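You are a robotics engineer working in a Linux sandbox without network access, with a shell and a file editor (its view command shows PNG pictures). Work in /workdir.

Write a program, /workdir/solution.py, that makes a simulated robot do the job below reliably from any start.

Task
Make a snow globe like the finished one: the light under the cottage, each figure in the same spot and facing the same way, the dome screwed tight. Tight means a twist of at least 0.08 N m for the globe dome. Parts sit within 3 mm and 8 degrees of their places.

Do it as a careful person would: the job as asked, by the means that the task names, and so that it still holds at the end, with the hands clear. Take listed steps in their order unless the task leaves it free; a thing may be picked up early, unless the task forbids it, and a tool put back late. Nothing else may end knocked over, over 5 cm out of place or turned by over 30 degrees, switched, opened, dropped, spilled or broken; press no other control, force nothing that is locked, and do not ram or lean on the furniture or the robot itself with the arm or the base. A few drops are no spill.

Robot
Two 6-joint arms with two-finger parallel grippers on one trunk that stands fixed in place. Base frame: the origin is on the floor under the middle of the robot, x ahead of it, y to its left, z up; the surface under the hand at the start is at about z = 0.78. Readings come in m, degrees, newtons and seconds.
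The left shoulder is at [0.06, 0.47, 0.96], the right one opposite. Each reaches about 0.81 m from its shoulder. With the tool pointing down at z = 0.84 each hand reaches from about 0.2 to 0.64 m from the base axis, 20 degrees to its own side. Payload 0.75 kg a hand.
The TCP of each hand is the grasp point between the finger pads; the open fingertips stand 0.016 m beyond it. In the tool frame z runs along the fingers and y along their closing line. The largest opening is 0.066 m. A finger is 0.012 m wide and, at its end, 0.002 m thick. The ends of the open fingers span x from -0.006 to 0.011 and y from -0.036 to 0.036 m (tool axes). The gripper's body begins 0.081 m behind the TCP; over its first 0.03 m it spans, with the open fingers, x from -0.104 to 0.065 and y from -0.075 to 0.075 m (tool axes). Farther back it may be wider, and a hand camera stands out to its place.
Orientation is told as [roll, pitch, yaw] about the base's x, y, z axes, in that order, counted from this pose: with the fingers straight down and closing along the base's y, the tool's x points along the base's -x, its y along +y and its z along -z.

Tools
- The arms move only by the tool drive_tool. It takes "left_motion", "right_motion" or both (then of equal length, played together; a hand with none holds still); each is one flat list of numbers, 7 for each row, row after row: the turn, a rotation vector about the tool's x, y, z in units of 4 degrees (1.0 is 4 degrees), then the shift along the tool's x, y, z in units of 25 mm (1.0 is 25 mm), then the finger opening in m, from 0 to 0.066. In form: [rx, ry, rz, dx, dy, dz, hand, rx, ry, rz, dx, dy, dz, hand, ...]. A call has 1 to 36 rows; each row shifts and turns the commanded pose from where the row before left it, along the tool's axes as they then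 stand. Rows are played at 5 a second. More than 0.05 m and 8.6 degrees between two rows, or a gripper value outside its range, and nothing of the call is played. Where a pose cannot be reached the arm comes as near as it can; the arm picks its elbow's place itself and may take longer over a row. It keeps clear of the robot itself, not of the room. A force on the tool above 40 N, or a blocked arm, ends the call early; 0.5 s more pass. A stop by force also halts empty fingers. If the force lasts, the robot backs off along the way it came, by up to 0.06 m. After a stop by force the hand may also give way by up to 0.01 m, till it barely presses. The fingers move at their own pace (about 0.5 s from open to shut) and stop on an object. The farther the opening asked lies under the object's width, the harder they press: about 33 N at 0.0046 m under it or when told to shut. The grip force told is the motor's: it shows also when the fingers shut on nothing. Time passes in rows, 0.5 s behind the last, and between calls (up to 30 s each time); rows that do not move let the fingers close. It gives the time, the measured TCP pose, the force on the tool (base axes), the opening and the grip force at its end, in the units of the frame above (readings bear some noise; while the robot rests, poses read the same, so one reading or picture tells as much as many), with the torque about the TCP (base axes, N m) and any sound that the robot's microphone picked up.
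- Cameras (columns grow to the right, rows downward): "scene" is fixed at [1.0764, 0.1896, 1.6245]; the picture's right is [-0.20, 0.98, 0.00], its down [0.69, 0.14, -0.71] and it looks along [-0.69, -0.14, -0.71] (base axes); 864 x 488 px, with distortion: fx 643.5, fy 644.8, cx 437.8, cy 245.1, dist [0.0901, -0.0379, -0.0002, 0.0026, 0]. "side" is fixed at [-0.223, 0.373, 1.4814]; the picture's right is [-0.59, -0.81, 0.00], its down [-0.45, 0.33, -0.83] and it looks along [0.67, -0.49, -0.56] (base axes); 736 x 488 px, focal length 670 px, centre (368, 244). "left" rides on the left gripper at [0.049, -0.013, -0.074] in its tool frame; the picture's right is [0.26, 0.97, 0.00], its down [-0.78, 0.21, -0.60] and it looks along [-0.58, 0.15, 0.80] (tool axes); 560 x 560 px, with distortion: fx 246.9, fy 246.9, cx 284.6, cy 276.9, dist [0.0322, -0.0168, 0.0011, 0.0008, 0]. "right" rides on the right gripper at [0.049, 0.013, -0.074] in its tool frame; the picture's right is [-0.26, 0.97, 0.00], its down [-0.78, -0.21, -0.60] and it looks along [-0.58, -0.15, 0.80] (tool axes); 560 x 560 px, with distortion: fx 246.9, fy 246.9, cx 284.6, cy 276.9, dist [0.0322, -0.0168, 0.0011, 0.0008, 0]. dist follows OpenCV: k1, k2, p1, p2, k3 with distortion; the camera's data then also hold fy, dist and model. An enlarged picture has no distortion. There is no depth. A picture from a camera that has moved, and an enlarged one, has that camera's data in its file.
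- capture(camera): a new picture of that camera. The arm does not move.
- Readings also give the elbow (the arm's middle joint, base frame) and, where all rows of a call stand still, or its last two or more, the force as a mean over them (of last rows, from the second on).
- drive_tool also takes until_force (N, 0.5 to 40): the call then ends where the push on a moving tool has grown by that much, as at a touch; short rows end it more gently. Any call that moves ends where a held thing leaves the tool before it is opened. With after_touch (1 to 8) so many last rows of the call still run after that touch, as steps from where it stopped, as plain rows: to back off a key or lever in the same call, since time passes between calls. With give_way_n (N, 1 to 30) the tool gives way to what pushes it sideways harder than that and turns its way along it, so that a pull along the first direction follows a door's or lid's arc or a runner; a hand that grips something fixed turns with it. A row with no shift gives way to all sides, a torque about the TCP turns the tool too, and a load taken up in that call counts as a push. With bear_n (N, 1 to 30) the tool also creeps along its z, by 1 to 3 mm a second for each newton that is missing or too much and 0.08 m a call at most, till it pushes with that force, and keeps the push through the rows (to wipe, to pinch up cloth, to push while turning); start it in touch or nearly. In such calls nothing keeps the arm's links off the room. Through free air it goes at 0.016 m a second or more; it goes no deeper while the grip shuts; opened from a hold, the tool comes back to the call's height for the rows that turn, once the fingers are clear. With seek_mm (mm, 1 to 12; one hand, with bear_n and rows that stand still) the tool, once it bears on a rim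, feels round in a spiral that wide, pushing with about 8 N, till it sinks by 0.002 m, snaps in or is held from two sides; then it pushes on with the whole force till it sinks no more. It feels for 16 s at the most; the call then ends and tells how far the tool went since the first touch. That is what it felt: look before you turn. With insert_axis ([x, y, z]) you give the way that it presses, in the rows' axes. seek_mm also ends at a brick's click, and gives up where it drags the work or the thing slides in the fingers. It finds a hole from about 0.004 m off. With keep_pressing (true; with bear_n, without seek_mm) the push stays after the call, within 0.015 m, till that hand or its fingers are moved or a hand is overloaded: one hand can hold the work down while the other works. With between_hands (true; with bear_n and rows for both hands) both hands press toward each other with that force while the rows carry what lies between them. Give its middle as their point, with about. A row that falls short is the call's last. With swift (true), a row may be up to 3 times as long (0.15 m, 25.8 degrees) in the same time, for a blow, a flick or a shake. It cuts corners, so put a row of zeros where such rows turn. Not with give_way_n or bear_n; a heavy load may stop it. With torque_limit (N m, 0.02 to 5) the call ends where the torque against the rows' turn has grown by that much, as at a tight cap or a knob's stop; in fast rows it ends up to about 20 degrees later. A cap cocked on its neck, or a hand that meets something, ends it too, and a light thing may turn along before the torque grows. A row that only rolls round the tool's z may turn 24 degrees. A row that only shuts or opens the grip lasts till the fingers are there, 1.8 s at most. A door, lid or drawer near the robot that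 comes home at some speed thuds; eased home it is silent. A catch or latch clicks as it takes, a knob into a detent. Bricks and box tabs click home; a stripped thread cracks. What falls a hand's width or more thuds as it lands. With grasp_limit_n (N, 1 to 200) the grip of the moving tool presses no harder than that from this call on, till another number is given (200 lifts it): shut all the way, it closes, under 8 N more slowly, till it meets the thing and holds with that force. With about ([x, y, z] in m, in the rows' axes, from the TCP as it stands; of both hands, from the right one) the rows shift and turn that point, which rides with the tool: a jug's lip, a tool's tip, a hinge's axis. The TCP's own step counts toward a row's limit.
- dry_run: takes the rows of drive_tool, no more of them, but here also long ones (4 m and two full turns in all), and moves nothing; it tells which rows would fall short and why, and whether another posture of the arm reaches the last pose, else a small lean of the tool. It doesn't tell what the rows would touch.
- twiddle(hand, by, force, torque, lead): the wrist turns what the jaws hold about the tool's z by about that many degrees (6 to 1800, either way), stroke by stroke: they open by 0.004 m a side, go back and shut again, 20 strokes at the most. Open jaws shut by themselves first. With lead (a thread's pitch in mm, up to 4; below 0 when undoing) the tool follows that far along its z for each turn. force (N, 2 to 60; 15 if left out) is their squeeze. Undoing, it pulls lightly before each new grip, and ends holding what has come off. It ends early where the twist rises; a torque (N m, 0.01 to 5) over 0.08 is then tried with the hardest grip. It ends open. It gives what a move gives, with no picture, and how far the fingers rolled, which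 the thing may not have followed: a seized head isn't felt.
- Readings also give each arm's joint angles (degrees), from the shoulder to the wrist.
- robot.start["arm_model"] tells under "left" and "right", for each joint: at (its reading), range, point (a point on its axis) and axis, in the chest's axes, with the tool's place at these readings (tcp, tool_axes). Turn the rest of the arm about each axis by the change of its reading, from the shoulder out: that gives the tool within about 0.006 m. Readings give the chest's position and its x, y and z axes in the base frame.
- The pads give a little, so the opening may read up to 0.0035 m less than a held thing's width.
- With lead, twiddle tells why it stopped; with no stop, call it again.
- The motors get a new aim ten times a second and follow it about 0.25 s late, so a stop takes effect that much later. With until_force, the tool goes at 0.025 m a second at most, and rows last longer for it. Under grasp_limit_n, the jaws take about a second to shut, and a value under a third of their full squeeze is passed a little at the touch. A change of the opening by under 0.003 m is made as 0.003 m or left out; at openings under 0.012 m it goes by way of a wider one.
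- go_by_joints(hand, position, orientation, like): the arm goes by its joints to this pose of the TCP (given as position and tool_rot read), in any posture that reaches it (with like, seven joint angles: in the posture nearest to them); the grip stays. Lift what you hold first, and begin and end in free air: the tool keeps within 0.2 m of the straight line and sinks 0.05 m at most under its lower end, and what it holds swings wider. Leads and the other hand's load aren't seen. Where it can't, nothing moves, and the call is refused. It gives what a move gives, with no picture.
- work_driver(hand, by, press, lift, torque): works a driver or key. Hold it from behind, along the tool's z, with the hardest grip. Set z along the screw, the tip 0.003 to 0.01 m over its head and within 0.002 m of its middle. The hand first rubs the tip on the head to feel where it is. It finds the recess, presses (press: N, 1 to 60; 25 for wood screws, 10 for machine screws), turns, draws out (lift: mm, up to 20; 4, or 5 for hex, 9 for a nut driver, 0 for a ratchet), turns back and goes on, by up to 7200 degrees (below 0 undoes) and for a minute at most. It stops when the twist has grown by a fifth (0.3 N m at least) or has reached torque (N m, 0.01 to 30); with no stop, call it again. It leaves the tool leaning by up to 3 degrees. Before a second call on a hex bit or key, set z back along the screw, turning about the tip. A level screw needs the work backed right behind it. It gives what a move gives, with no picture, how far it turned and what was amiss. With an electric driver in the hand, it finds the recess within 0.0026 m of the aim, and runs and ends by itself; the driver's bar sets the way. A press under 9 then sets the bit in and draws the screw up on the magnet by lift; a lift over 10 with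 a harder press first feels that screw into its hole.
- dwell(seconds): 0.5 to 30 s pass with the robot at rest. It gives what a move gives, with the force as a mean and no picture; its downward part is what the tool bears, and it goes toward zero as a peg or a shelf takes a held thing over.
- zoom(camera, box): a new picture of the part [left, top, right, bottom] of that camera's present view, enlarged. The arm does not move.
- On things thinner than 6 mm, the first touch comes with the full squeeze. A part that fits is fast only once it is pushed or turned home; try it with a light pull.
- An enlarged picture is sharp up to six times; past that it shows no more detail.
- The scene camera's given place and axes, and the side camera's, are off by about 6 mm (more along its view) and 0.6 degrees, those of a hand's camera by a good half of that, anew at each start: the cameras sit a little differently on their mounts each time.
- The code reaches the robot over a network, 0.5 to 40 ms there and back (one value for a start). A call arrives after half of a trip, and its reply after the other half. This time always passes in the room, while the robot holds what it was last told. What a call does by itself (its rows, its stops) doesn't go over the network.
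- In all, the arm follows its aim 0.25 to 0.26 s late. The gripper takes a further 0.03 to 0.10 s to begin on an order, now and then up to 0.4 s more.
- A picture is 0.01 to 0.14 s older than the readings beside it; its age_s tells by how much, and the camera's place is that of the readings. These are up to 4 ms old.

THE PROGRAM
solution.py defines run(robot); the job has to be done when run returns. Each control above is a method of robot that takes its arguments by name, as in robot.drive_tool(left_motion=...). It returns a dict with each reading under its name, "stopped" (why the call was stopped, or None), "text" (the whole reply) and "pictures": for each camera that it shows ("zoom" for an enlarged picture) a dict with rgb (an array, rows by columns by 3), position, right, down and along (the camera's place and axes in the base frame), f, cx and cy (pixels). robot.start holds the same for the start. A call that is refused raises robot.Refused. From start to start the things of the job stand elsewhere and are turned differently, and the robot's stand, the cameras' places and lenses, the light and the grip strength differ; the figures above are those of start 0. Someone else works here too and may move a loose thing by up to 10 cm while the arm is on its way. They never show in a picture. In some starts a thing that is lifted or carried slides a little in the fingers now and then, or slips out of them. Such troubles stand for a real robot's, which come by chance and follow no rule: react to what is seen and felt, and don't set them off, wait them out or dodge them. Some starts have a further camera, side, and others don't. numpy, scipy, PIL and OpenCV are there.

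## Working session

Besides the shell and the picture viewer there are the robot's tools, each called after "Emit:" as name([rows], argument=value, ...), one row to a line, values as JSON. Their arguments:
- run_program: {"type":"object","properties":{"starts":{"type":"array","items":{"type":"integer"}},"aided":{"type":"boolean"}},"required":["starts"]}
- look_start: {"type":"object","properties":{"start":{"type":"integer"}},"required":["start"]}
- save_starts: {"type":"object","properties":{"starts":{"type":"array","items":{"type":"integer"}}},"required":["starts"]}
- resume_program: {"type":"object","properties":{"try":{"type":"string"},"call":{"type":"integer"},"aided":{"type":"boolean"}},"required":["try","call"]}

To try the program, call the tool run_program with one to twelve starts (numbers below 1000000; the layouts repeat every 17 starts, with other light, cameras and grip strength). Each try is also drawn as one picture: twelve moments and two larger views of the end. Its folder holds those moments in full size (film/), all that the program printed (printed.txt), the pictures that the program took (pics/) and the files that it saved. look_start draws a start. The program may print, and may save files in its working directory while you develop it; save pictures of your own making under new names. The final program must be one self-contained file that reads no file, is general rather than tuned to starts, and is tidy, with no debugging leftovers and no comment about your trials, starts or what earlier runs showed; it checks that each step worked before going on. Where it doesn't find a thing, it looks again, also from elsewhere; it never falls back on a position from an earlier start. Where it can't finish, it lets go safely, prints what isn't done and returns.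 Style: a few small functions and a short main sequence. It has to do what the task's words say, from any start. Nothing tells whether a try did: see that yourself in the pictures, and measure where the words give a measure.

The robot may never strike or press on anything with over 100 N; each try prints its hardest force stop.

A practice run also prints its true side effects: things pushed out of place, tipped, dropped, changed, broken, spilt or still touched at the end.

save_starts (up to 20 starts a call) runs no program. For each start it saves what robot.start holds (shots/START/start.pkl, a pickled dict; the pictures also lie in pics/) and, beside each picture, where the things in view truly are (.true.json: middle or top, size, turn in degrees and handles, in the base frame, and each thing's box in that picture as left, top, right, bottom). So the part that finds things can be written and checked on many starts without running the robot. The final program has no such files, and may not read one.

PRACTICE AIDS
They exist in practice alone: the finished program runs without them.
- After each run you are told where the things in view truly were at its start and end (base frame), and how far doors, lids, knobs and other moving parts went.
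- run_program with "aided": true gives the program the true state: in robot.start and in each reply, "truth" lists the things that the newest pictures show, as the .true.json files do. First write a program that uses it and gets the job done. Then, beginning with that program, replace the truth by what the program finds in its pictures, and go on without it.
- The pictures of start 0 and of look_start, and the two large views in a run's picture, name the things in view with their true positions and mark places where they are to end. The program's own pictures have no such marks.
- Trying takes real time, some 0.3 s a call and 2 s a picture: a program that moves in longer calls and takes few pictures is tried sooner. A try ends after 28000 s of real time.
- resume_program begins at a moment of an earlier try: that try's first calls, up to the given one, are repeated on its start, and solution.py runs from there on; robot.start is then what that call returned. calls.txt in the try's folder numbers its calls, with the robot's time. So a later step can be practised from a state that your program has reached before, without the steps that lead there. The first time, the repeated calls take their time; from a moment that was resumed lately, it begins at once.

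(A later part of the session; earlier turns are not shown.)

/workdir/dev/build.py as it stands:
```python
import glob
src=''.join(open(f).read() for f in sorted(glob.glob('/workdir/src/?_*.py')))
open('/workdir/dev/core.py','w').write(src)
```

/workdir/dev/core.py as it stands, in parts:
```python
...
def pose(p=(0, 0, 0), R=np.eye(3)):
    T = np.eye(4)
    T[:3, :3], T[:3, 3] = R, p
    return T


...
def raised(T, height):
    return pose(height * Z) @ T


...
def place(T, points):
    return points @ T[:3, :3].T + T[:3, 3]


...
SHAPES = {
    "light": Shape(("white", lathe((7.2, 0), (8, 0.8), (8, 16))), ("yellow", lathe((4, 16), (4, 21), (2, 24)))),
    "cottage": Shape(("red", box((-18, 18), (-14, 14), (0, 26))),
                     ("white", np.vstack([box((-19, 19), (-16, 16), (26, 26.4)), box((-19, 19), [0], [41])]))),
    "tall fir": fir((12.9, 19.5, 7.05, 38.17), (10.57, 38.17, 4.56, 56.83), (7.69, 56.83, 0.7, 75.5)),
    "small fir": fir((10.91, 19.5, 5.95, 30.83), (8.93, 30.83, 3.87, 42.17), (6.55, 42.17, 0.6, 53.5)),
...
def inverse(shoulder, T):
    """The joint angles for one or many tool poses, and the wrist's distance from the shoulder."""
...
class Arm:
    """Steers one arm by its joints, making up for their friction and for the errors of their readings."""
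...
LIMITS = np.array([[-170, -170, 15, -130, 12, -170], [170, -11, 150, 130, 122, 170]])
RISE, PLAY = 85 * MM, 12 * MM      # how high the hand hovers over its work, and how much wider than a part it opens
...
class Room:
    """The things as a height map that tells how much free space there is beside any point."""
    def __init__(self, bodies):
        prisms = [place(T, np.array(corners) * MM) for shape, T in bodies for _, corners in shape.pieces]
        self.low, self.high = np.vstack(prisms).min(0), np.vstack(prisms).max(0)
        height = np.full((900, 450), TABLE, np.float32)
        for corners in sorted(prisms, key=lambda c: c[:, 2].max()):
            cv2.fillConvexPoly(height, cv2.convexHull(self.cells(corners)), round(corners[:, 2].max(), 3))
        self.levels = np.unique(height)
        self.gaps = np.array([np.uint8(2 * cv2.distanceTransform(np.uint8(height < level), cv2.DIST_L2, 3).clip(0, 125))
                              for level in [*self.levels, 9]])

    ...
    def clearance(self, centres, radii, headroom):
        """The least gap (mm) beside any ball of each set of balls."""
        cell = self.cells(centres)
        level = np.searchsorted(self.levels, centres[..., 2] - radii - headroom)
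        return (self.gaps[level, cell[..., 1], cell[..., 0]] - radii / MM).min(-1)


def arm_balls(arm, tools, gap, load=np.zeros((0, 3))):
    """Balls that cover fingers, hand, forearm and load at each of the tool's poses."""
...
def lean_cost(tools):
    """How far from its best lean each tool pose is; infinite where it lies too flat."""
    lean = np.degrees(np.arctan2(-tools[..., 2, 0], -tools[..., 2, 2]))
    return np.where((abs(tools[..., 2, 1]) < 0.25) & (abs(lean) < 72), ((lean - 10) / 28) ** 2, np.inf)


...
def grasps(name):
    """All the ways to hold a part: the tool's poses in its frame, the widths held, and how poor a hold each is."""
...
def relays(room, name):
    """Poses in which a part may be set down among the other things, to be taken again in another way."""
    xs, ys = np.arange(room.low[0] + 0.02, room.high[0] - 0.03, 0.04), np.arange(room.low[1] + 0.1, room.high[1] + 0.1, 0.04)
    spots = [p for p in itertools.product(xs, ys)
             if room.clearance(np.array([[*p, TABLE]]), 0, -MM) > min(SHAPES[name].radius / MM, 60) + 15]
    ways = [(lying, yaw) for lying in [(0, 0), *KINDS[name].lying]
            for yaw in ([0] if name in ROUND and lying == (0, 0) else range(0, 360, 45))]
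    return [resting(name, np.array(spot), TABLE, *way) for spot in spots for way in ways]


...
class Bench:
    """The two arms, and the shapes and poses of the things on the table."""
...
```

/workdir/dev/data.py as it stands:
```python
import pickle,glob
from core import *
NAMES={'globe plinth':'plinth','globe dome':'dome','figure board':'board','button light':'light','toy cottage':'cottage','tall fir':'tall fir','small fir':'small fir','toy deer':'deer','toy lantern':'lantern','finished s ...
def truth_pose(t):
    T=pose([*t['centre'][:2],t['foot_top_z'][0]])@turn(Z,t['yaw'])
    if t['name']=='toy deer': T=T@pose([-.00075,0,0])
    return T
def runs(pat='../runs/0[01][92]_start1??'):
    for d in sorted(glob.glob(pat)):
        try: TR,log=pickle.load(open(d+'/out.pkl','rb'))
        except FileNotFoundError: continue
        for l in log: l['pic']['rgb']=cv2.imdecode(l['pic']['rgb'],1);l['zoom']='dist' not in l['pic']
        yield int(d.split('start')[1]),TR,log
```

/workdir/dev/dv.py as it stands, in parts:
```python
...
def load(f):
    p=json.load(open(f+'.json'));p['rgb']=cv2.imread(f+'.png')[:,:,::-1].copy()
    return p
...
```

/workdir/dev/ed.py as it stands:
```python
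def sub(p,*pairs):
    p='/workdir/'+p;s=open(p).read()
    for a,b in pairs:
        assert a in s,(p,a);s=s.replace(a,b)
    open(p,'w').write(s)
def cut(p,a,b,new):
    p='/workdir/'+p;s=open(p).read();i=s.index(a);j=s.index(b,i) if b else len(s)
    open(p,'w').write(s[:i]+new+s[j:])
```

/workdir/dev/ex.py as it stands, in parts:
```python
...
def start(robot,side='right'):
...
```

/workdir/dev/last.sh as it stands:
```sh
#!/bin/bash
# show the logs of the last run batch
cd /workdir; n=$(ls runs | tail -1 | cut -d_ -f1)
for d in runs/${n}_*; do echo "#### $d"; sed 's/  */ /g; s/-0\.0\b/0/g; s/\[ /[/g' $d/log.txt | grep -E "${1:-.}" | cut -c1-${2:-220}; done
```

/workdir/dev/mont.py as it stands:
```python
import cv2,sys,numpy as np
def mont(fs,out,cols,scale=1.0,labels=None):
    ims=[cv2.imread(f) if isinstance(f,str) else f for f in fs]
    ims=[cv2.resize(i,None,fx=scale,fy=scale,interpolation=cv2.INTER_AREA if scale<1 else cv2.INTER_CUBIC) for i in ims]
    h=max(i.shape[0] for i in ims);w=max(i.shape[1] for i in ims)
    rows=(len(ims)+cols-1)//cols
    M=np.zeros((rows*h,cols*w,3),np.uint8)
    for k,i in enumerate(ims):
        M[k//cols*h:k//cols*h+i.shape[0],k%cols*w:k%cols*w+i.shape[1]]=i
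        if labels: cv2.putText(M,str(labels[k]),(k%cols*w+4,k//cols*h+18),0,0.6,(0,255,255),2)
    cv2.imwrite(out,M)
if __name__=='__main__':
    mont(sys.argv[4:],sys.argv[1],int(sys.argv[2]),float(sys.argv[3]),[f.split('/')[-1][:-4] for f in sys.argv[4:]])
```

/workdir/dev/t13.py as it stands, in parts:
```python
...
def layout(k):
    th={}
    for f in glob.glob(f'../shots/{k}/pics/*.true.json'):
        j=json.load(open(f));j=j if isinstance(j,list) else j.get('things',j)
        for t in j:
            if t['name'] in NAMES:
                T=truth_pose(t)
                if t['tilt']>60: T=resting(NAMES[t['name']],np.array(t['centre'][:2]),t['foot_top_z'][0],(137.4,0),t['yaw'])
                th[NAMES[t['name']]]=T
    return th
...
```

```bash
cd /workdir/dev; cat > t21.py <<'EOF'
from t13 import *
import dv
arms=[types.SimpleNamespace(side=s) for s in 'LR']
st=pickle.load(open('../shots/0/start.pkl','rb'))
for a,s in zip(arms,('left','right')): a.shoulder=Arm(types.SimpleNamespace(start=st),s).shoulder
th=layout(16);th.setdefault('sample',pose(th['dome'][:3,3]-[0,.175,0]));th.pop('light')
b=Bench.__new__(Bench);b.things=th;b.shapes=SHAPES;b.seated=[]
room=b.room('cottage');holds,widths,poor=grasps('cottage')
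for a in arms:
  for g in range(len(holds)):
    T=th['cottage']@holds[g]
    if np.isfinite(lean_cost(T)):
        o=[]
        for h in (0,.5,1):
            P=raised(T,h*RISE)[None];q=inverse(a.shoulder,P)[0][0];o+=[np.minimum(q-LIMITS[0],LIMITS[1]-q).min().round(),np.minimum(q-LIMITS[0],LIMITS[1]-q).argmin(),room.clearance(*arm_balls(a,P,widths[g]+PLAY),.0005)[0].round(1)]
        if g%2 and o[0]>0: print(a.side,g,widths[g],round(np.degrees(np.arctan2(-T[2,0],-T[2,2]))),*o)
for f in glob.glob('../shots/16/pics/*.true.json'):
    j=json.load(open(f));j=j if isinstance(j,list) else j.get('things',j)
    print([t for t in j if t['name']=='toy cottage'])
EOF
python3 t21.py | cut -c1-300; ls ../runs/012_start118 | head -30
```

```text
L 1 0.038 -43 18.0 1 -6.4 20.0 4 30.6 15.0 4 162.0
L 3 0.038 -33 25.0 1 -5.1 29.0 1 30.6 26.0 4 191.0
L 5 0.038 -23 32.0 1 -3.9 36.0 1 28.1 37.0 4 208.0
L 7 0.038 -13 38.0 1 -3.9 43.0 1 28.1 47.0 1 208.0
L 9 0.038 -3 36.0 4 -3.9 43.0 4 26.1 50.0 4 208.0
L 11 0.038 7 23.0 4 -3.9 30.0 4 24.1 38.0 4 208.0
L 13 0.038 17 11.0 4 -3.9 19.0 4 22.1 27.0 4 208.0
L 15 0.038 27 5.0 4 -5.1 10.0 4 23.1 17.0 4 208.0
L 17 0.038 37 11.0 4 -19.0 10.0 4 17.1 12.0 4 208.0
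L 19 0.038 47 5.0 3 -20.0 17.0 3 12.9 17.0 4 208.0
L 69 0.038 -63 1.0 4 -19.0 -2.0 4 -19.0 -6.0 4 123.0
L 71 0.038 -53 10.0 1 -19.0 9.0 4 0.0 4.0 4 128.0
L 73 0.038 43 5.0 5 -6.4 6.0 5 31.1 8.0 5 208.0
L 75 0.038 53 6.0 5 -7.7 7.0 5 31.1 5.0 4 194.0
L 77 0.038 63 1.0 4 -20.0 -2.0 4 30.0 -6.0 4 175.0
L 127 0.038 -47 4.0 3 -19.0 16.0 3 7.0 18.0 4 208.0
L 129 0.038 -37 11.0 4 -19.0 10.0 4 17.1 12.0 4 208.0
L 131 0.038 -27 4.0 4 -5.1 10.0 4 22.1 17.0 4 208.0
L 133 0.038 -17 11.0 4 -3.9 18.0 4 24.1 26.0 4 208.0
L 135 0.038 -7 22.0 5 -3.9 21.0 5 26.1 20.0 5 208.0
L 137 0.038 3 14.0 5 -3.9 14.0 5 28.1 14.0 5 208.0
L 139 0.038 13 10.0 5 -3.9 10.0 5 30.6 11.0 5 208.0
L 141 0.038 23 7.0 5 -3.9 8.0 5 30.9 9.0 5 208.0
L 143 0.038 33 6.0 5 -5.1 7.0 5 31.1 8.0 5 208.0
L 289 0.036000000000000004 -43 17.0 1 -6.0 18.0 4 40.1 13.0 4 164.0
L 291 0.036000000000000004 -33 25.0 1 -2.9 29.0 1 40.1 24.0 4 206.0
L 293 0.036000000000000004 -23 32.0 1 -2.9 36.0 1 40.1 35.0 4 208.0
L 295 0.036000000000000004 -13 38.0 1 -2.1 43.0 1 37.1 46.0 1 208.0
L 297 0.036000000000000004 -3 38.0 4 -2.1 45.0 4 37.1 52.0 4 208.0
L 299 0.036000000000000004 7 25.0 4 -2.1 32.0 4 36.6 40.0 4 208.0
L 301 0.036000000000000004 17 13.0 4 -2.1 21.0 4 36.6 29.0 4 208.0
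L 303 0.036000000000000004 27 5.0 4 -2.9 11.0 4 36.6 19.0 4 208.0
L 305 0.036000000000000004 37 10.0 4 -16.0 9.0 4 33.9 13.0 4 208.0
L 307 0.036000000000000004 47 7.0 3 -19.0 18.0 4 33.9 16.0 4 208.0
L 359 0.036000000000000004 -53 9.0 1 -19.0 7.0 4 1.0 2.0 4 131.0
L 361 0.036000000000000004 43 6.0 5 -3.9 7.0 5 42.1 8.0 5 208.0
L 363 0.036000000000000004 53 6.0 5 -5.1 7.0 4 42.1 2.0 4 187.0
L 415 0.036000000000000004 -47 6.0 3 -19.0 19.0 3 3.0 17.0 4 208.0
L 417 0.036000000000000004 -37 10.0 4 -19.0 10.0 4 37.6 13.0 4 208.0
L 419 0.036000000000000004 -27 5.0 4 -9.0 11.0 4 37.6 18.0 4 208.0
L 421 0.036000000000000004 -17 13.0 4 -2.1 20.0 4 37.6 28.0 4 208.0
L 423 0.036000000000000004 -7 21.0 5 -2.1 20.0 5 37.6 20.0 5 208.0
L 425 0.036000000000000004 3 14.0 5 -2.1 14.0 5 40.1 14.0 5 208.0
L 427 0.036000000000000004 13 9.0 5 -2.1 10.0 5 40.1 11.0 5 208.0
L 429 0.036000000000000004 23 7.0 5 -2.9 8.0 5 40.1 9.0 5 208.0
L 431 0.036000000000000004 33 6.0 5 -2.9 7.0 5 40.1 8.0 5 208.0
R 1 0.038 -43 14.0 1 -6.4 19.0 1 30.6 22.0 1 162.0
R 3 0.038 -33 11.0 1 -5.1 15.0 1 30.6 18.0 1 191.0
R 5 0.038 -23 5.0 1 -3.9 7.0 1 28.1 4.0 2 208.0
R 69 0.038 -63 13.0 1 -19.0 18.0 1 -19.0 21.0 4 123.0
R 71 0.038 -53 14.0 1 -19.0 19.0 4 0.0 20.0 4 128.0
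R 73 0.038 43 14.0 1 -6.4 18.0 1 31.1 22.0 1 208.0
R 75 0.038 53 14.0 1 -7.7 19.0 4 31.1 21.0 4 194.0
R 77 0.038 63 13.0 1 -20.0 19.0 1 30.0 21.0 4 175.0
R 141 0.038 23 3.0 1 -3.9 5.0 2 30.9 -3.0 2 208.0
R 143 0.038 33 11.0 1 -5.1 14.0 1 31.1 17.0 1 208.0
R 289 0.036000000000000004 -43 16.0 1 -6.0 21.0 1 40.1 24.0 1 164.0
R 291 0.036000000000000004 -33 14.0 1 -2.9 17.0 1 40.1 20.0 1 206.0
R 293 0.036000000000000004 -23 8.0 1 -2.9 10.0 1 40.1 9.0 2 208.0
R 357 0.036000000000000004 -63 15.0 1 -19.0 20.0 1 -4.0 22.0 4 126.0
R 359 0.036000000000000004 -53 16.0 1 -19.0 19.0 4 1.0 21.0 4 131.0
R 361 0.036000000000000004 43 16.0 1 -3.9 20.0 1 42.1 24.0 1 208.0
R 363 0.036000000000000004 53 16.0 1 -5.1 19.0 4 42.1 21.0 4 187.0
R 365 0.036000000000000004 63 15.0 1 -20.0 20.0 1 42.1 22.0 4 173.0
R 429 0.036000000000000004 23 6.0 1 -2.9 9.0 1 40.1 4.0 2 208.0
R 431 0.036000000000000004 33 13.0 1 -2.9 17.0 1 40.1 19.0 1 208.0
[{'name': 'toy cottage', 'centre': [0.276, 0.155, 0.795], 'size': [0.038, 0.032, 0.041], 'yaw': -171.0, 'tilt': 137, 'foot_top_z': [0.769, 0.821], 'box': [383, 283, 411, 312]}]
[{'name': 'toy cottage', 'centre': [0.276, 0.155, 0.795], 'size': [0.038, 0.032, 0.041], 'yaw': -171.0, 'tilt': 137, 'foot_top_z': [0.769, 0.821], 'box': [349, 355, 386, 391]}]
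[{'name': 'toy cottage', 'centre': [0.276, 0.155, 0.795], 'size': [0.038, 0.032, 0.041], 'yaw': -171.0, 'tilt': 137, 'foot_top_z': [0.769, 0.821], 'box': [402, 74, 450, 131]}]
[{'name': 'toy cottage', 'centre': [0.276, 0.155, 0.795], 'size': [0.038, 0.032, 0.041], 'yaw': -171.0, 'tilt': 137, 'foot_top_z': [0.769, 0.821], 'box': [188, 47, 223, 91]}]
calls.txt
film
film.png
log.txt
out.pkl
pics
printed.txt
solution.py
```

```bash
cd /workdir/dev; sed -i "s/np.array(t\['centre'\]\[:2\]),t\['foot_top_z'\]\[0\],(137.4,0)/np.array(t['centre'][:2]),TABLE,(137.4,0)/" t13.py; python3 t13.py 15 16
```

```text
15 2.2 light:R-10  cottage:L-7>44 R56>-30  deer:R10  small fir:R10  lantern:R30  tall fir:R20  dome:R10  screw R lean 0 sweep 300
16 4.1 light:L10  cottage:L-17>34* R-26>60  deer:L20  small fir:L10  lantern:L10  tall fir:L20  dome:R10  screw R lean 0 sweep 300
```

Emit:
run_program(starts=[104,118], aided=true)

```text
start 104: the program crashed; ended at 0 s after 0 calls; force stops 0; side effects: none; picture: runs/029_start104/film.png
truly, at the start (base frame, m): globe plinth middle [0.489, -0.247, 0.798], turned -112.0 degrees; button light middle [0.468, 0.052, 0.792], turned -102.0 degrees; toy cottage middle [0.355, 0.048, 0.8], turned 28.0 degrees; tall fir middle [0.364, -0.167, 0.818], turned -7.0 degrees; small fir middle [0.39, -0.402, 0.807], turned 33.0 degrees; toy deer middle [0.415, -0.051, 0.81], turned -90.0 degrees; toy lantern middle [0.485, 0.005, 0.819], turned -90.0 degrees; globe dome middle [0.511, -0.416, 0.85], turned -90.0 degrees; figure board middle [0.45, -0.05, 0.788], turned -90.0 degrees; finished snow globe middle [0.454, -0.564, 0.863], turned -91.0 degrees; soft dusting brush middle [0.624, -0.51, 0.785], turned -87.0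 degrees; clear wrapper middle [0.687, -0.128, 0.785], its own corners [[0.653, -0.124, 0.78], [0.661, -0.148, 0.78], [0.72, -0.125, 0.78], [0.715, -0.111, 0.781]], 72% lying open; fox card middle [0.679, 0.177, 0.781], turned -48.0 degrees; flat paintbrush middle [0.659, -0.5, 0.785], turned -82.0 degrees; small sorting dish middle [0.725, -0.39, 0.793], turned -90.0 degrees
truly, at the end (base frame, m): globe plinth middle [0.489, -0.247, 0.798], turned -112.0 degrees; button light middle [0.468, 0.052, 0.792], turned -102.0 degrees; toy cottage middle [0.355, 0.048, 0.8], turned 28.0 degrees; tall fir middle [0.364, -0.167, 0.818], turned -7.0 degrees; small fir middle [0.39, -0.402, 0.807], turned 33.0 degrees; toy deer middle [0.415, -0.051, 0.81], turned -90.0 degrees; toy lantern middle [0.485, 0.005, 0.819], turned -90.0 degrees; globe dome middle [0.511, -0.416, 0.85], turned -90.0 degrees; figure board middle [0.45, -0.05, 0.788], turned -90.0 degrees; finished snow globe middle [0.454, -0.564, 0.863], turned -91.0 degrees; soft dusting brush middle [0.624, -0.51, 0.785], turned -87.0 degrees; clear wrapper middle [0.687, -0.128, 0.785], its own corners [[0.653, -0.124, 0.78], [0.661, -0.148, 0.78], [0.72, -0.125, 0.78], [0.715, -0.111, 0.781]], 72% lying open; fox card middle [0.679, 0.177, 0.781], turned -48.0 degrees; flat paintbrush middle [0.659, -0.5, 0.785], turned -82.0 degrees; small sorting dish middle [0.725, -0.39, 0.793], turned -90.0 degrees
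Traceback (most recent call last):
  File "/workdir/dev/harness.py", line 155, in run
    try: (main or core.run)(Counting(robot))
         ~~~~~~~~~~~~~~~~~~^^^^^^^^^^^^^^^^^
  File "/workdir/dev/core.py", line 1179, in run
    advance(bench, name, attempt)
    ~~~~~~~^^^^^^^^^^^^^^^^^^^^^^
  File "/workdir/dev/core.py", line 1162, in advance
    survey(bench)
    ~~~~~~^^^^^^^
  File "/workdir/dev/harness.py", line 22, in <lambda>
    old=getattr(obj,name);setattr(obj,name,lambda *a,**k:fn(old,*a,**k))
                                                         ~~^^^^^^^^^^^^
  File "/workdir/dev/harness.py", line 135, in _
    def _(old,bench): checkpoint(bench,'survey');old(bench)
                                                 ~~~^^^^^^^
  File "/workdir/dev/harness.py", line 22, in <lambda>
    old=getattr(obj,name);setattr(obj,name,lambda *a,**k:fn(old,*a,**k))
                                                         ~~^^^^^^^^^^^^
  File "/workdir/dev/harness.py", line 90, in _
    try: old(bench)
         ~~~^^^^^^^
  File "/workdir/dev/core.py", line 869, in survey
    bench.park()
    ~~~~~~~~~~^^
  File "/workdir/dev/core.py", line 753, in park
    travel(arm, self.room(), PARKED[arm.side])
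                ~~~~~~~~~^^
  File "/workdir/dev/core.py", line 737, in room
    return Room([(self.shapes[name], T) for name, T in things.items()]
  File "/workdir/dev/core.py", line 566, in __init__
    self.low, self.high = np.vstack(prisms).min(0), np.vstack(prisms).max(0)
                          ~~~~~~~~~^^^^^^^^
ValueError: need at least one array to concatenate

start 118: the program crashed; ended at 0 s after 0 calls; force stops 0; side effects: none; picture: runs/029_start118/film.png
truly, at the start (base frame, m): globe plinth middle [0.337, -0.065, 0.798], turned 102.0 degrees; button light middle [0.409, 0.109, 0.792], turned -25.0 degrees; toy cottage middle [0.276, 0.155, 0.795], turned -171.0 degrees; tall fir middle [0.5, 0.066, 0.818], turned -114.0 degrees; small fir middle [0.263, 0.264, 0.807], turned 59.0 degrees; toy deer middle [0.325, 0.202, 0.81], turned -90.0 degrees; toy lantern middle [0.395, 0.258, 0.819], turned -90.0 degrees; globe dome middle [0.351, -0.227, 0.85], turned -96.0 degrees; figure board middle [0.36, 0.203, 0.788], turned -90.0 degrees; clear wrapper middle [0.587, 0.072, 0.785], its own corners [[0.553, 0.076, 0.78], [0.561, 0.051, 0.78], [0.62, 0.075, 0.78], [0.615, 0.089, 0.781]], 72% lying open; fox card middle [0.579, 0.377, 0.781], turned -48.0 degrees; paste spatula middle [0.676, -0.006, 0.787], turned -147.0 degrees; frosted paper sprig middle [0.604, 0.401, 0.78], turned 45.0 degrees; paper hat cutout middle [0.576, 0.478, 0.781], turned 101.0 degrees; paper deer cutout middle [0.627, 0.382, 0.781], turned 23.0 degrees; fine paintbrush middle [0.65, 0.05, 0.783], turned 23.0 degrees
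truly, at the end (base frame, m): globe plinth middle [0.337, -0.065, 0.798], turned 102.0 degrees; button light middle [0.409, 0.109, 0.792], turned -25.0 degrees; toy cottage middle [0.276, 0.155, 0.795], turned -171.0 degrees; tall fir middle [0.5, 0.066, 0.818], turned -114.0 degrees; small fir middle [0.263, 0.264, 0.807], turned 59.0 degrees; toy deer middle [0.325, 0.202, 0.81], turned -90.0 degrees; toy lantern middle [0.395, 0.258, 0.819], turned -90.0 degrees; globe dome middle [0.351, -0.227, 0.85], turned -96.0 degrees; figure board middle [0.36, 0.203, 0.788], turned -90.0 degrees; clear wrapper middle [0.587, 0.072, 0.785], its own corners [[0.553, 0.076, 0.78], [0.561, 0.051, 0.78], [0.62, 0.075, 0.78], [0.615, 0.089, 0.781]], 72% lying open; fox card middle [0.579, 0.377, 0.781], turned -48.0 degrees; paste spatula middle [0.676, -0.006, 0.787], turned -147.0 degrees; frosted paper sprig middle [0.604, 0.401, 0.78], turned 45.0 degrees; paper hat cutout middle [0.576, 0.478, 0.781], turned 101.0 degrees; paper deer cutout middle [0.627, 0.382, 0.781], turned 23.0 degrees; fine paintbrush middle [0.65, 0.05, 0.783], turned 23.0 degrees
Traceback (most recent call last):
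  File "/workdir/dev/harness.py", line 155, in run
    try: (main or core.run)(Counting(robot))
         ~~~~~~~~~~~~~~~~~~^^^^^^^^^^^^^^^^^
  File "/workdir/dev/core.py", line 1179, in run
    advance(bench, name, attempt)
    ~~~~~~~^^^^^^^^^^^^^^^^^^^^^^
  File "/workdir/dev/core.py", line 1162, in advance
    survey(bench)
    ~~~~~~^^^^^^^
  File "/workdir/dev/harness.py", line 22, in <lambda>
    old=getattr(obj,name);setattr(obj,name,lambda *a,**k:fn(old,*a,**k))
                                                         ~~^^^^^^^^^^^^
  File "/workdir/dev/harness.py", line 135, in _
    def _(old,bench): checkpoint(bench,'survey');old(bench)
                                                 ~~~^^^^^^^
  File "/workdir/dev/harness.py", line 22, in <lambda>
    old=getattr(obj,name);setattr(obj,name,lambda *a,**k:fn(old,*a,**k))
                                                         ~~^^^^^^^^^^^^
  File "/workdir/dev/harness.py", line 90, in _
    try: old(bench)
         ~~~^^^^^^^
  File "/workdir/dev/core.py", line 869, in survey
    bench.park()
    ~~~~~~~~~~^^
  File "/workdir/dev/core.py", line 753, in park
    travel(arm, self.room(), PARKED[arm.side])
                ~~~~~~~~~^^
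  File "/workdir/dev/core.py", line 737, in room
    return Room([(self.shapes[name], T) for name, T in things.items()]
  File "/workdir/dev/core.py", line 566, in __init__
    self.low, self.high = np.vstack(prisms).min(0), np.vstack(prisms).max(0)
                          ~~~~~~~~~^^^^^^^^
ValueError: need at least one array to concatenate
```

```bash
cd /workdir; dev/last.sh 'SURVEY|==|PRINT|SEAT|twists|FINAL|Error|Trouble|!!' 200
```

```text
#### runs/029_start104
ValueError: need at least one array to concatenate
#### runs/029_start118
ValueError: need at least one array to concatenate
```

```bash
cd /workdir/dev; cat > /tmp/e.py <<'EOF'
from ed import *
sub('src/e_plan.py',
("""        self.low, self.high = np.vstack(prisms).min(0), np.vstack(prisms).max(0)
""",""),
("        prisms = [place(T, np.array","        self.prisms = [place(T, np.array"),("sorted(prisms,","sorted(self.prisms,"),
("""    xs, ys = np.arange(room.low[0] + 0.02, room.high[0] - 0.03, 0.04), np.arange(room.low[1] + 0.1, room.high[1] + 0.1, 0.04)
    spots = [p for p in itertools.product(xs, ys)
""","""    (near, right, _), (far, left, _) = np.vstack(room.prisms).min(0), np.vstack(room.prisms).max(0)
    spots = [p for p in itertools.product(np.arange(near + 0.02, far - 0.03, 0.04), np.arange(right + 0.1, left + 0.1, 0.04))
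"""))
EOF
PYTHONPATH=. python3 /tmp/e.py; python3 build.py; python3 t13.py 16; python3 -c "
from core import *
r=Room([]);print(r.levels)"
```

```text
16 4.3 light:L10  cottage:L-17>34* R-26>60  deer:L20  small fir:L10  lantern:L10  tall fir:L20  dome:R10  screw R lean 0 sweep 300
[0.78]
```

Emit:
run_program(starts=[104,118], aided=true)

```text
start 104: the program ran to its end; ended at 1791 s after 870 calls; force stops 0; side effects: globe tall fir is still touched; picture: runs/030_start104/film.png
truly, at the start (base frame, m): globe plinth middle [0.489, -0.247, 0.798], turned -112.0 degrees; button light middle [0.468, 0.052, 0.792], turned -102.0 degrees; toy cottage middle [0.355, 0.048, 0.8], turned 28.0 degrees; tall fir middle [0.364, -0.167, 0.818], turned -7.0 degrees; small fir middle [0.39, -0.402, 0.807], turned 33.0 degrees; toy deer middle [0.415, -0.051, 0.81], turned -90.0 degrees; toy lantern middle [0.485, 0.005, 0.819], turned -90.0 degrees; globe dome middle [0.511, -0.416, 0.85], turned -90.0 degrees; figure board middle [0.45, -0.05, 0.788], turned -90.0 degrees; finished snow globe middle [0.454, -0.564, 0.863], turned -91.0 degrees; soft dusting brush middle [0.624, -0.51, 0.785], turned -87.0 degrees; clear wrapper middle [0.687, -0.128, 0.785], its own corners [[0.653, -0.124, 0.78], [0.661, -0.148, 0.78], [0.72, -0.125, 0.78], [0.715, -0.111, 0.781]], 72% lying open; fox card middle [0.679, 0.177, 0.781], turned -48.0 degrees; flat paintbrush middle [0.659, -0.5, 0.785], turned -82.0 degrees; small sorting dish middle [0.725, -0.39, 0.793], turned -90.0 degrees
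truly, at the end (base frame, m): globe plinth middle [0.549, -0.259, 0.798], turned -129.0 degrees; button light middle [0.567, -0.273, 0.817], turned -54.0 degrees; toy cottage middle [0.572, -0.267, 0.836], turned -105.0 degrees; tall fir middle [0.539, -0.339, 0.873], turned 125.0 degrees; small fir middle [0.533, -0.292, 0.833], turned 69.0 degrees; toy deer middle [0.536, -0.231, 0.83], turned -129.0 degrees; toy lantern middle [0.513, -0.257, 0.839], turned -135.0 degrees; globe dome middle [0.52, -0.447, 0.85], turned -97.0 degrees; small sorting dish middle [0.725, -0.39, 0.793], turned -90.0 degrees; soft dusting brush middle [0.624, -0.51, 0.785], turned -87.0 degrees; flat paintbrush middle [0.659, -0.5, 0.785], turned -82.0 degrees; paste spatula middle [0.776, -0.206, 0.787], turned -147.0 degrees; finished snow globe middle [0.454, -0.564, 0.863], turned -91.0 degrees; clear wrapper middle [0.687, -0.128, 0.785], its own corners [[0.653, -0.124, 0.78], [0.661, -0.148, 0.78], [0.72, -0.125, 0.78], [0.715, -0.111, 0.781]], 72% lying open; snow paint jar lid middle [0.83, -0.4, 0.838], turned -130.0 degrees; fine paintbrush middle [0.75, -0.15, 0.783], turned 23.0 degrees
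Trying again: the tall fir does not go into its place
Trying again: the tall fir does not go into its place
Trying again: the tall fir does not go into its place
Trying again: the tall fir does not go into its place
Trying again: the tall fir does not go into its place
Trying again: the tall fir does not go into its place
Trying again: the tall fir is held the wrong way round
Trying again: the tall fir is not seen between the fingers
the tall fir is not seen between the fingers
Not done: tall fir, dome

start 118: the program ran to its end; ended at 464 s after 262 calls; force stops 0; side effects: none; picture: runs/030_start118/film.png
truly, at the start (base frame, m): globe plinth middle [0.337, -0.065, 0.798], turned 102.0 degrees; button light middle [0.409, 0.109, 0.792], turned -25.0 degrees; toy cottage middle [0.276, 0.155, 0.795], turned -171.0 degrees; tall fir middle [0.5, 0.066, 0.818], turned -114.0 degrees; small fir middle [0.263, 0.264, 0.807], turned 59.0 degrees; toy deer middle [0.325, 0.202, 0.81], turned -90.0 degrees; toy lantern middle [0.395, 0.258, 0.819], turned -90.0 degrees; globe dome middle [0.351, -0.227, 0.85], turned -96.0 degrees; figure board middle [0.36, 0.203, 0.788], turned -90.0 degrees; clear wrapper middle [0.587, 0.072, 0.785], its own corners [[0.553, 0.076, 0.78], [0.561, 0.051, 0.78], [0.62, 0.075, 0.78], [0.615, 0.089, 0.781]], 72% lying open; fox card middle [0.579, 0.377, 0.781], turned -48.0 degrees; paste spatula middle [0.676, -0.006, 0.787], turned -147.0 degrees; frosted paper sprig middle [0.604, 0.401, 0.78], turned 45.0 degrees; paper hat cutout middle [0.576, 0.478, 0.781], turned 101.0 degrees; paper deer cutout middle [0.627, 0.382, 0.781], turned 23.0 degrees; fine paintbrush middle [0.65, 0.05, 0.783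], turned 23.0 degrees
truly, at the end (base frame, m): globe plinth middle [0.336, -0.065, 0.798], turned 102.0 degrees; button light middle [0.314, -0.07, 0.817], turned -173.0 degrees; toy cottage middle [0.276, 0.155, 0.795], turned -171.0 degrees; tall fir middle [0.5, 0.066, 0.818], turned -114.0 degrees; small fir middle [0.263, 0.264, 0.807], turned 59.0 degrees; toy deer middle [0.325, 0.202, 0.81], turned -90.0 degrees; toy lantern middle [0.394, 0.258, 0.819], turned -90.0 degrees; globe dome middle [0.351, -0.227, 0.85], turned -96.0 degrees; finished snow globe middle [0.344, -0.396, 0.863], turned -105.0 degrees; paper hat cutout middle [0.576, 0.478, 0.781], turned 101.0 degrees; foam tape roll middle [0.599, 0.559, 0.785], turned -90.0 degrees; plywood sledge shape middle [0.611, 0.492, 0.783], turned 70.0 degrees; paper poinsettia middle [0.614, 0.495, 0.78], turned 63.0 degrees; fox card middle [0.579, 0.377, 0.781], turned -48.0 degrees; soft dusting brush middle [0.524, -0.31, 0.785], turned -87.0 degrees; paper baubles cutout middle [0.627, 0.457, 0.782], turned -131.0 degrees
Trying again: the cottage faces the other way
Trying again: the cottage faces the other way
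Trying again: the cottage faces the other way
Trying again: the cottage faces the other way
Trying again: the cottage faces the other way
Trying again: the cottage faces the other way
Trying again: the cottage faces the other way
Trying again: the cottage faces the other way
Trying again: the cottage faces the other way
Trying again: the cottage faces the other way
Not done: cottage, deer, small fir, lantern, tall fir, dome
```

```bash
cd /workdir; dev/last.sh 'SURVEY|==|PRINT|SEAT|twists|FINAL|Error|Trouble|!!' 200
```

```text
#### runs/030_start104
 8 SURVEY v10 sam 55 0.460,-0.572,1 y-10 | pli 67 0.492,-0.253,0 y-112 | dom 72 0.516,-0.423,0 | boa 95 0.451,-0.054,0 y90 | cot 99 0.353,0.044,0 y29 | tal 90 0.364,-0.173,0 | sma 58 0.393,-0.410,0 | 
 8 == light left lean [20.0 20.0] w 0.016 from [0.468, 0.049, 0.78] to [0.349, -0.058, 0.78] 1.1s
 87 SURVEY v17 sma 58 0.393,-0.410,0 | lan 75 0.485,0.001,6 | lig 81 0.352,-0.066,0
 87 == light right lean [1.0 0.0] w 0.016 from [0.352, -0.066, 0.78] to seat 0.1s
 150 v27 SEAT light 0.69 [-0.5 0.3 0.0] tilt 0.1 yaw 0.1
 159 SURVEY v29 sma 59 0.393,-0.410,0 | lan 76 0.485,0.001,6
 159 == cottage right lean [20.0 20.0] w 0.038 from [0.353, 0.044, 0.78] to seat 0.1s
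 250 v41 SEAT cottage 0.69 [-0.3 0.3 -0.7] tilt 1.2 yaw -0.1
 258 SURVEY v43 sma 58 0.393,-0.410,0 | lan 75 0.485,0.001,6
 258 == deer right lean [10.0 10.0] w 0.008 from [0.414, -0.055, 0.786] to seat 0.1s
 394 v62 SEAT deer 0.48 [0.4 -0.1 0.7] tilt 1.2 yaw 2.4
 401 SURVEY v64 sma 58 0.393,-0.410,0 | lan 75 0.485,0.001,6
 401 == small fir right lean [10.0 10.0] w 0.0218 from [0.393, -0.41, 0.78] to seat 0.0s
 463 v73 SEAT small fir 0.74 [0.0 0.2 0.5] tilt 0.4 yaw -0.1
 469 SURVEY v74 lan 75 0.485,0.001,6
 469 == lantern right lean [20.0 20.0] w 0.014 from [0.485, 0.001, 0.786] to seat 0.0s
 538 v83 SEAT lantern 0.79 [-0.4 -0.1 -0.4] tilt 0.6 yaw 0.1
 545 == tall fir right lean [10.0 10.0] w 0.0258 from [0.364, -0.173, 0.78] to seat 0.0s
 733 PRINT Trying again: the tall fir does not go into its place
 891 PRINT Trying again: the tall fir does not go into its place
 1071 PRINT Trying again: the tall fir does not go into its place
 1105 SURVEY v137 tal 87 0.424,-0.329,0
 1105 == tall fir right lean [9.0 10.0] w 0.0258 from [0.424, -0.329, 0.78] to seat 0.0s
 1285 PRINT Trying again: the tall fir does not go into its place
 1449 PRINT Trying again: the tall fir does not go into its place
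 1483 SURVEY v174 tal 89 0.426,-0.329,0
 1483 == tall fir right lean [9.0 10.0] w 0.0258 from [0.426, -0.329, 0.78] to seat 0.0s
 1690 PRINT Trying again: the tall fir does not go into its place
 1697 PRINT Trying again: the tall fir is held the wrong way round
 1726 SURVEY v197 sam MISS21 | sam MISS13 | sam MISS13
 1758 PRINT Trying again: the tall fir is not seen between the fingers
 1791 PRINT the tall fir is not seen between the fingers
 1791 PRINT Not done: tall fir, dome
 1791 FINAL lig ok cot BAD [-8.3 0.9 3.5] yaw 24 tilt 0 dee ok sma ok lan ok tal BAD [104.5 34.6 28.7] yaw -106 tilt 69 dom BAD [164.4 95.8 -25.5] yaw 32 tilt 0 plinth [0.549, -0.259] -129.0
#### runs/030_start118
 8 SURVEY v10 sam 50 0.326,-0.371,1 y-0 | pli 67 0.325,-0.049,1 y101 | dom 60 0.336,-0.206,1 | boa 78 0.353,0.214,1 y89 | cot 91 0.267,0.181,31 y8 tilt138 | tal 87 0.489,0.078,0 | sma 70 0.259,0.275,0
 8 == light left lean [10.0 9.0] w 0.016 from [0.4, 0.12, 0.78] to seat 0.1s
 103 v20 SEAT light 0.54 [0.4 0.0 -0.1] tilt 0.2 yaw -0.2
 112 SURVEY v24 cot 92 0.267,0.181,31 y8 tilt138 | tal 87 0.489,0.078,0 | sma 71 0.259,0.275,0 | lan 66 0.389,0.268,6
 112 == cottage left lean [-18.0 34.0] w 0.036000000000000004 from [0.267, 0.181, 0.811] to [0.282, 0.078, 0.794] 3.4s
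 145 PRINT Trying again: the cottage faces the other way
 150 SURVEY v30 cot 92 0.267,0.181,31 y8 tilt138 | tal 87 0.489,0.078,0 | sma 69 0.259,0.275,0 | lan 67 0.389,0.268,6
 150 == cottage left lean [-28.0 24.0] w 0.036000000000000004 from [0.267, 0.181, 0.811] to [0.468, 0.363, 0.794] 3.6s
 180 PRINT Trying again: the cottage faces the other way
 184 SURVEY v36 cot 92 0.267,0.181,31 y8 tilt138 | tal 87 0.489,0.078,0 | sma 69 0.259,0.275,0 | lan 66 0.389,0.268,6
 184 == cottage left lean [-28.0 24.0] w 0.036000000000000004 from [0.267, 0.181, 0.811] to [0.468, 0.363, 0.794] 3.5s
 215 PRINT Trying again: the cottage faces the other way
 219 SURVEY v42 cot 92 0.267,0.181,31 y8 tilt138 | tal 87 0.489,0.078,0 | sma 71 0.259,0.275,0 | lan 67 0.389,0.268,6
 219 == cottage left lean [-28.0 24.0] w 0.036000000000000004 from [0.267, 0.181, 0.811] to [0.468, 0.363, 0.794] 3.7s
 251 PRINT Trying again: the cottage faces the other way
 255 SURVEY v48 cot 91 0.267,0.181,31 y8 tilt138 | tal 86 0.489,0.078,0 | sma 70 0.259,0.275,0 | lan 66 0.389,0.268,6
 255 == cottage left lean [-28.0 24.0] w 0.036000000000000004 from [0.267, 0.181, 0.811] to [0.468, 0.363, 0.794] 3.6s
 286 PRINT Trying again: the cottage faces the other way
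 290 SURVEY v54 cot 92 0.267,0.181,31 y8 tilt138 | tal 87 0.489,0.078,0 | sma 69 0.259,0.275,0 | lan 67 0.389,0.268,6
 290 == cottage left lean [-28.0 24.0] w 0.036000000000000004 from [0.267, 0.181, 0.811] to [0.468, 0.363, 0.794] 3.4s
 320 PRINT Trying again: the cottage faces the other way
 324 SURVEY v60 cot 92 0.267,0.181,31 y8 tilt138 | tal 87 0.489,0.078,0 | sma 70 0.259,0.275,0 | lan 66 0.389,0.268,6
 324 == cottage left lean [-28.0 24.0] w 0.036000000000000004 from [0.267, 0.181, 0.811] to [0.468, 0.363, 0.794] 3.4s
 354 PRINT Trying again: the cottage faces the other way
 358 SURVEY v66 cot 92 0.267,0.181,31 y8 tilt138 | tal 87 0.489,0.078,0 | sma 71 0.259,0.275,0 | lan 67 0.389,0.268,6
 358 == cottage left lean [-28.0 24.0] w 0.036000000000000004 from [0.267, 0.181, 0.811] to [0.468, 0.363, 0.794] 3.5s
 389 PRINT Trying again: the cottage faces the other way
 393 SURVEY v72 cot 92 0.267,0.181,31 y8 tilt138 | tal 87 0.489,0.078,0 | sma 70 0.259,0.275,0 | lan 67 0.389,0.268,6
 393 == cottage left lean [-28.0 24.0] w 0.036000000000000004 from [0.267, 0.181, 0.811] to [0.468, 0.363, 0.794] 3.8s
 425 PRINT Trying again: the cottage faces the other way
 429 SURVEY v78 cot 92 0.267,0.181,31 y8 tilt138 | tal 87 0.489,0.078,0 | sma 70 0.259,0.275,0 | lan 67 0.389,0.268,6
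 429 == cottage left lean [-28.0 24.0] w 0.036000000000000004 from [0.267, 0.181, 0.811] to [0.468, 0.363, 0.794] 3.6s
 460 PRINT Trying again: the cottage faces the other way
 464 PRINT Not done: cottage, deer, small fir, lantern, tall fir, dome
 464 FINAL lig ok cot BAD [227.7 -9.1 -37.5] yaw 87 tilt 137 dee BAD [276.7 -16.8 -20.0] yaw 168 tilt 0 sma BAD [301.0 -5.0 -26.2] yaw -43 tilt 0 lan BAD [281.9 -93.9 -20.3] yaw 168 tilt 0 tal BAD [13
```

```bash
cd /workdir; sed 's/  */ /g; s/-0\.0\b/0/g; s/\[ /[/g' runs/030_start104/log.txt | grep -A34 '== tall fir' | head -36 | cut -c1-200; cd runs/030_start104; python3 ../../dev/mont.py ../../dev/m1.png 3 0.8 v084* v085* v086* v088* v090* v095*
```

```text
 545 == tall fir right lean [10.0 10.0] w 0.0258 from [0.364, -0.173, 0.78] to seat 0.0s
 550 v84 tall fir 0.79 shift [6.4 6.9] [0.0 0.0 1.5 0.2 -0.7 7.7]
 559 v85 tall fir 0.80 shift [0 0.2] [0.0 0.0 -0.8 0.4 -0.2 0.6]
 563 gap 24.2 F 18.6 miss [-0.3 0 1.0] trim [-2.7 -2.2 3.7]
 578 v86 plinth 0.61 shift [-8.5 -9.1] held 0.73 moved 2.6,0.5 rel [9.0 -3.3 79.6] tilt [1.1 -0.2] Fz -5.1 miss [-0.3 0 1.0] then [151.6 -47.6 104.8]
 582 v87 plinth 0.54 shift [-0.8 -0.6] held 0.69 moved 0.4,0.2 rel [0.0 0.2 43.2] tilt [0.2 -0.2] Fz 5.2 miss [0.5 0 -2.1] then [0.0 0.0 0.0]
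 589 v88 plinth 0.52 shift [-0.3 -0.1] held 0.65 moved 0.3,0.1 rel [0.7 1.1 13.6] tilt [0 -0.3] Fz 4.6 miss [0.7 -1.2 -1.8] then [0.0 0.0 0.0]
 601 v89 plinth 0.53 shift [-0.4 0.5] held 0.63 moved 0.4,0.1 rel [-2.0 1.8 9.9] tilt [0.7 -0.1] Fz 0.1 miss [-1.0 1.3 -1.8] then [3.0 -0.8 -0.6]
 612 v90 plinth 0.56 shift [-0.1 0.3] held 0.63 moved 0.3,0.1 rel [-2.1 1.1 9.6] tilt [0.7 -0.2] Fz 1.2 miss [0.5 -1.3 -2.6] then [1.4 2.5 0.2]
 623 v91 plinth 0.56 shift [0.2 0.1] held 0.62 moved 0.4,0.1 rel [-2.6 0.9 9.6] tilt [0.6 -0.2] Fz 1.5 miss [0.7 -1.1 0.4] then [1.0 2.8 -2.8]
 628 v92 plinth 0.55 shift [-0.2 0] held 0.64 moved 0.5,0.1 rel [-3.0 2.1 9.6] tilt [1.0 -0.7] Fz 2.7 miss [0.1 0.2 -1.1] then [2.0 1.4 -1.4]
 640 v93 plinth 0.52 shift [0.2 -0.2] held 0.62 moved 0.4,0.1 rel [-1.9 1.8 9.6] tilt [0.7 -0.5] Fz 1.8 miss [-0.9 0.2 -2.2] then [3.1 0.7 -0.1]
 651 v94 plinth 0.54 shift [0.0 0.2] held 0.63 moved 0.2,0.2 rel [-2.8 3.3 9.7] tilt [1.2 -0.8] Fz 0.8 miss [0.7 -0.8 -0.7] then [2.8 1.6 -1.6]
 657 v95 plinth 0.54 shift [0 0.1] held 0.63 moved 0.5,0.1 rel [-2.2 1.6 9.6] tilt [0.9 -0.8] Fz 3.7 miss [0.2 0.2 0.9] then [1.8 0.9 -3.4]
 665 v96 plinth 0.56 shift [-0.1 -0.1] held 0.63 moved 0.2,0.2 rel [-2.1 0.2 9.5] tilt [0.9 -0.4] Fz 3.2 miss [-0.5 -0.2 -0.2] then [1.1 1.6 -2.3]
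 677 v97 plinth 0.56 shift [0.0 0] held 0.63 moved 0.2,0.5 rel [-1.8 2.5 9.7] tilt [0.5 -0.4] Fz 2.4 miss [0.8 -1.1 -0.9] then [2.0 1.7 -1.4]
 688 v98 plinth 0.52 shift [-0.1 0.3] held 0.63 moved 0.7,0.2 rel [-1.4 2.6 10.3] tilt [0.5 -0.3] Fz -0.1 miss [-0.3 -1.7 -1.9] then [2.6 1.7 0.1]
 700 v99 plinth 0.54 shift [0 -0.2] held 0.63 moved 0.2,0.4 rel [-2.0 1.6 9.6] tilt [0.6 -0.5] Fz 2.7 miss [0.9 0.5 2.8] then [1.2 0.6 -5.3]
 712 v100 plinth 0.56 shift [0.2 -0.2] held 0.63 moved 0.7,0.4 rel [-3.2 1.9 9.6] tilt [1.3 -0.8] Fz 2.0 miss [0.8 1.3 1.3] then [1.8 0.0 -3.6]
 717 v101 plinth 0.56 shift [0 0.2] held 0.65 moved 0.6,0.1 rel [-2.2 0.6 9.8] tilt [0.8 -0.3] Fz 0.7 miss [0.1 0.1 1.1] then [0.9 1.7 -3.3]
 729 v102 plinth 0.53 shift [0 -0.1] held 0.64 moved 0.2,0.1 rel [-1.7 2.5 9.6] tilt [0.9 -0.7] Fz -1.3 miss [0.5 -0.2 0.4] then [1.9 0.6 -2.9]
 733 PRINT Trying again: the tall fir does not go into its place
 733 CP 403 survey
 746 v103 plinth 0.61 shift [-1.2 -0.8] held 0.75 moved 3.2,1.4 rel [-0.7 3.3 73.0] tilt [2.4 0.2] Fz -4.9 miss [0.5 -0.2 0.4] then [3.2 0.3 63.8]
 752 v104 plinth 0.57 shift [0.4 -0.5] held 0.73 moved 0.2,0.1 rel [0.6 0.3 45.4] tilt [0 -0.1] Fz 5.8 miss [-0.2 -0.7 0.5] then [0.0 0.0 0.0]
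 758 v105 plinth 0.53 shift [0.3 0.0] held 0.66 moved 0.2,0.1 rel [0.6 -0.8 13.3] tilt [-0.7 0.1] Fz 4.1 miss [-1.1 -0.4 -2.5] then [0.0 0.0 0.0]
 769 v106 plinth 0.53 shift [0.3 0.6] held 0.65 moved 0.5,0.1 rel [-3.0 0.6 9.6] tilt [1.0 -0.2] Fz 2.3 miss [0 1.2 0.9] then [1.5 0.8 -3.6]
 780 v107 plinth 0.53 shift [0.2 -0.1] held 0.63 moved 0.6,0.2 rel [-2.6 2.3 9.7] tilt [0.8 -0.2] Fz 3.3 miss [-0.7 -0.5 0.4] then [2.9 1.6 -2.9]
 791 v108 plinth 0.50 shift [0.3 0.3] held 0.64 moved 0.3,0.1 rel [-3.4 2.2 9.8] tilt [0.8 -0.4] Fz 2.4 miss [0.7 0.7 0.4] then [2.0 1.2 -2.5]
 797 v109 plinth 0.51 shift [0.3 0.0] held 0.64 moved 0.3,0.2 rel [-2.2 1.7 9.7] tilt [0.8 -0.5] Fz 2.7 miss [0.4 -0.2 -0.8] then [1.7 1.2 -1.5]
 808 v110 plinth 0.55 shift [0.0 0] held 0.63 moved 0.8,0.4 rel [-1.6 2.2 9.7] tilt [0.3 -0.4] Fz 1.9 miss [-0.4 -2.2 -2.3] then [3.2 2.9 -0.2]
 819 v111 plinth 0.51 shift [0.0 0.1] held 0.64 moved 0.3,0.1 rel [-3.1 2.1 9.7] tilt [0.8 -0.2] Fz 2.6 miss [-0.5 0.1 0.2] then [2.9 1.4 -2.3]
 831 v112 plinth 0.52 shift [0.1 -0.1] held 0.65 moved 0.3,0.1 rel [-3.0 2.5 9.8] tilt [0.6 -0.5] Fz 2.3 miss [1.5 0.6 0.9] then [1.5 0.7 -3.1]
 842 v113 plinth 0.52 shift [-0.1 0.2] held 0.64 moved 0.4,0.1 rel [-2.1 2.0 9.7] tilt [0.6 -0.5] Fz 2.7 miss [-0.1 0.4 0.4] then [2.8 0.5 -2.7]
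 853 v114 plinth 0.55 shift [-0.1 0.0] held 0.62 moved 0.2,0.1 rel [-3.9 0.5 9.7] tilt [0.8 -0.2] Fz 2.9 miss [0 -0.1 0.2] then [1.7 3.1 -2.6]
--
```

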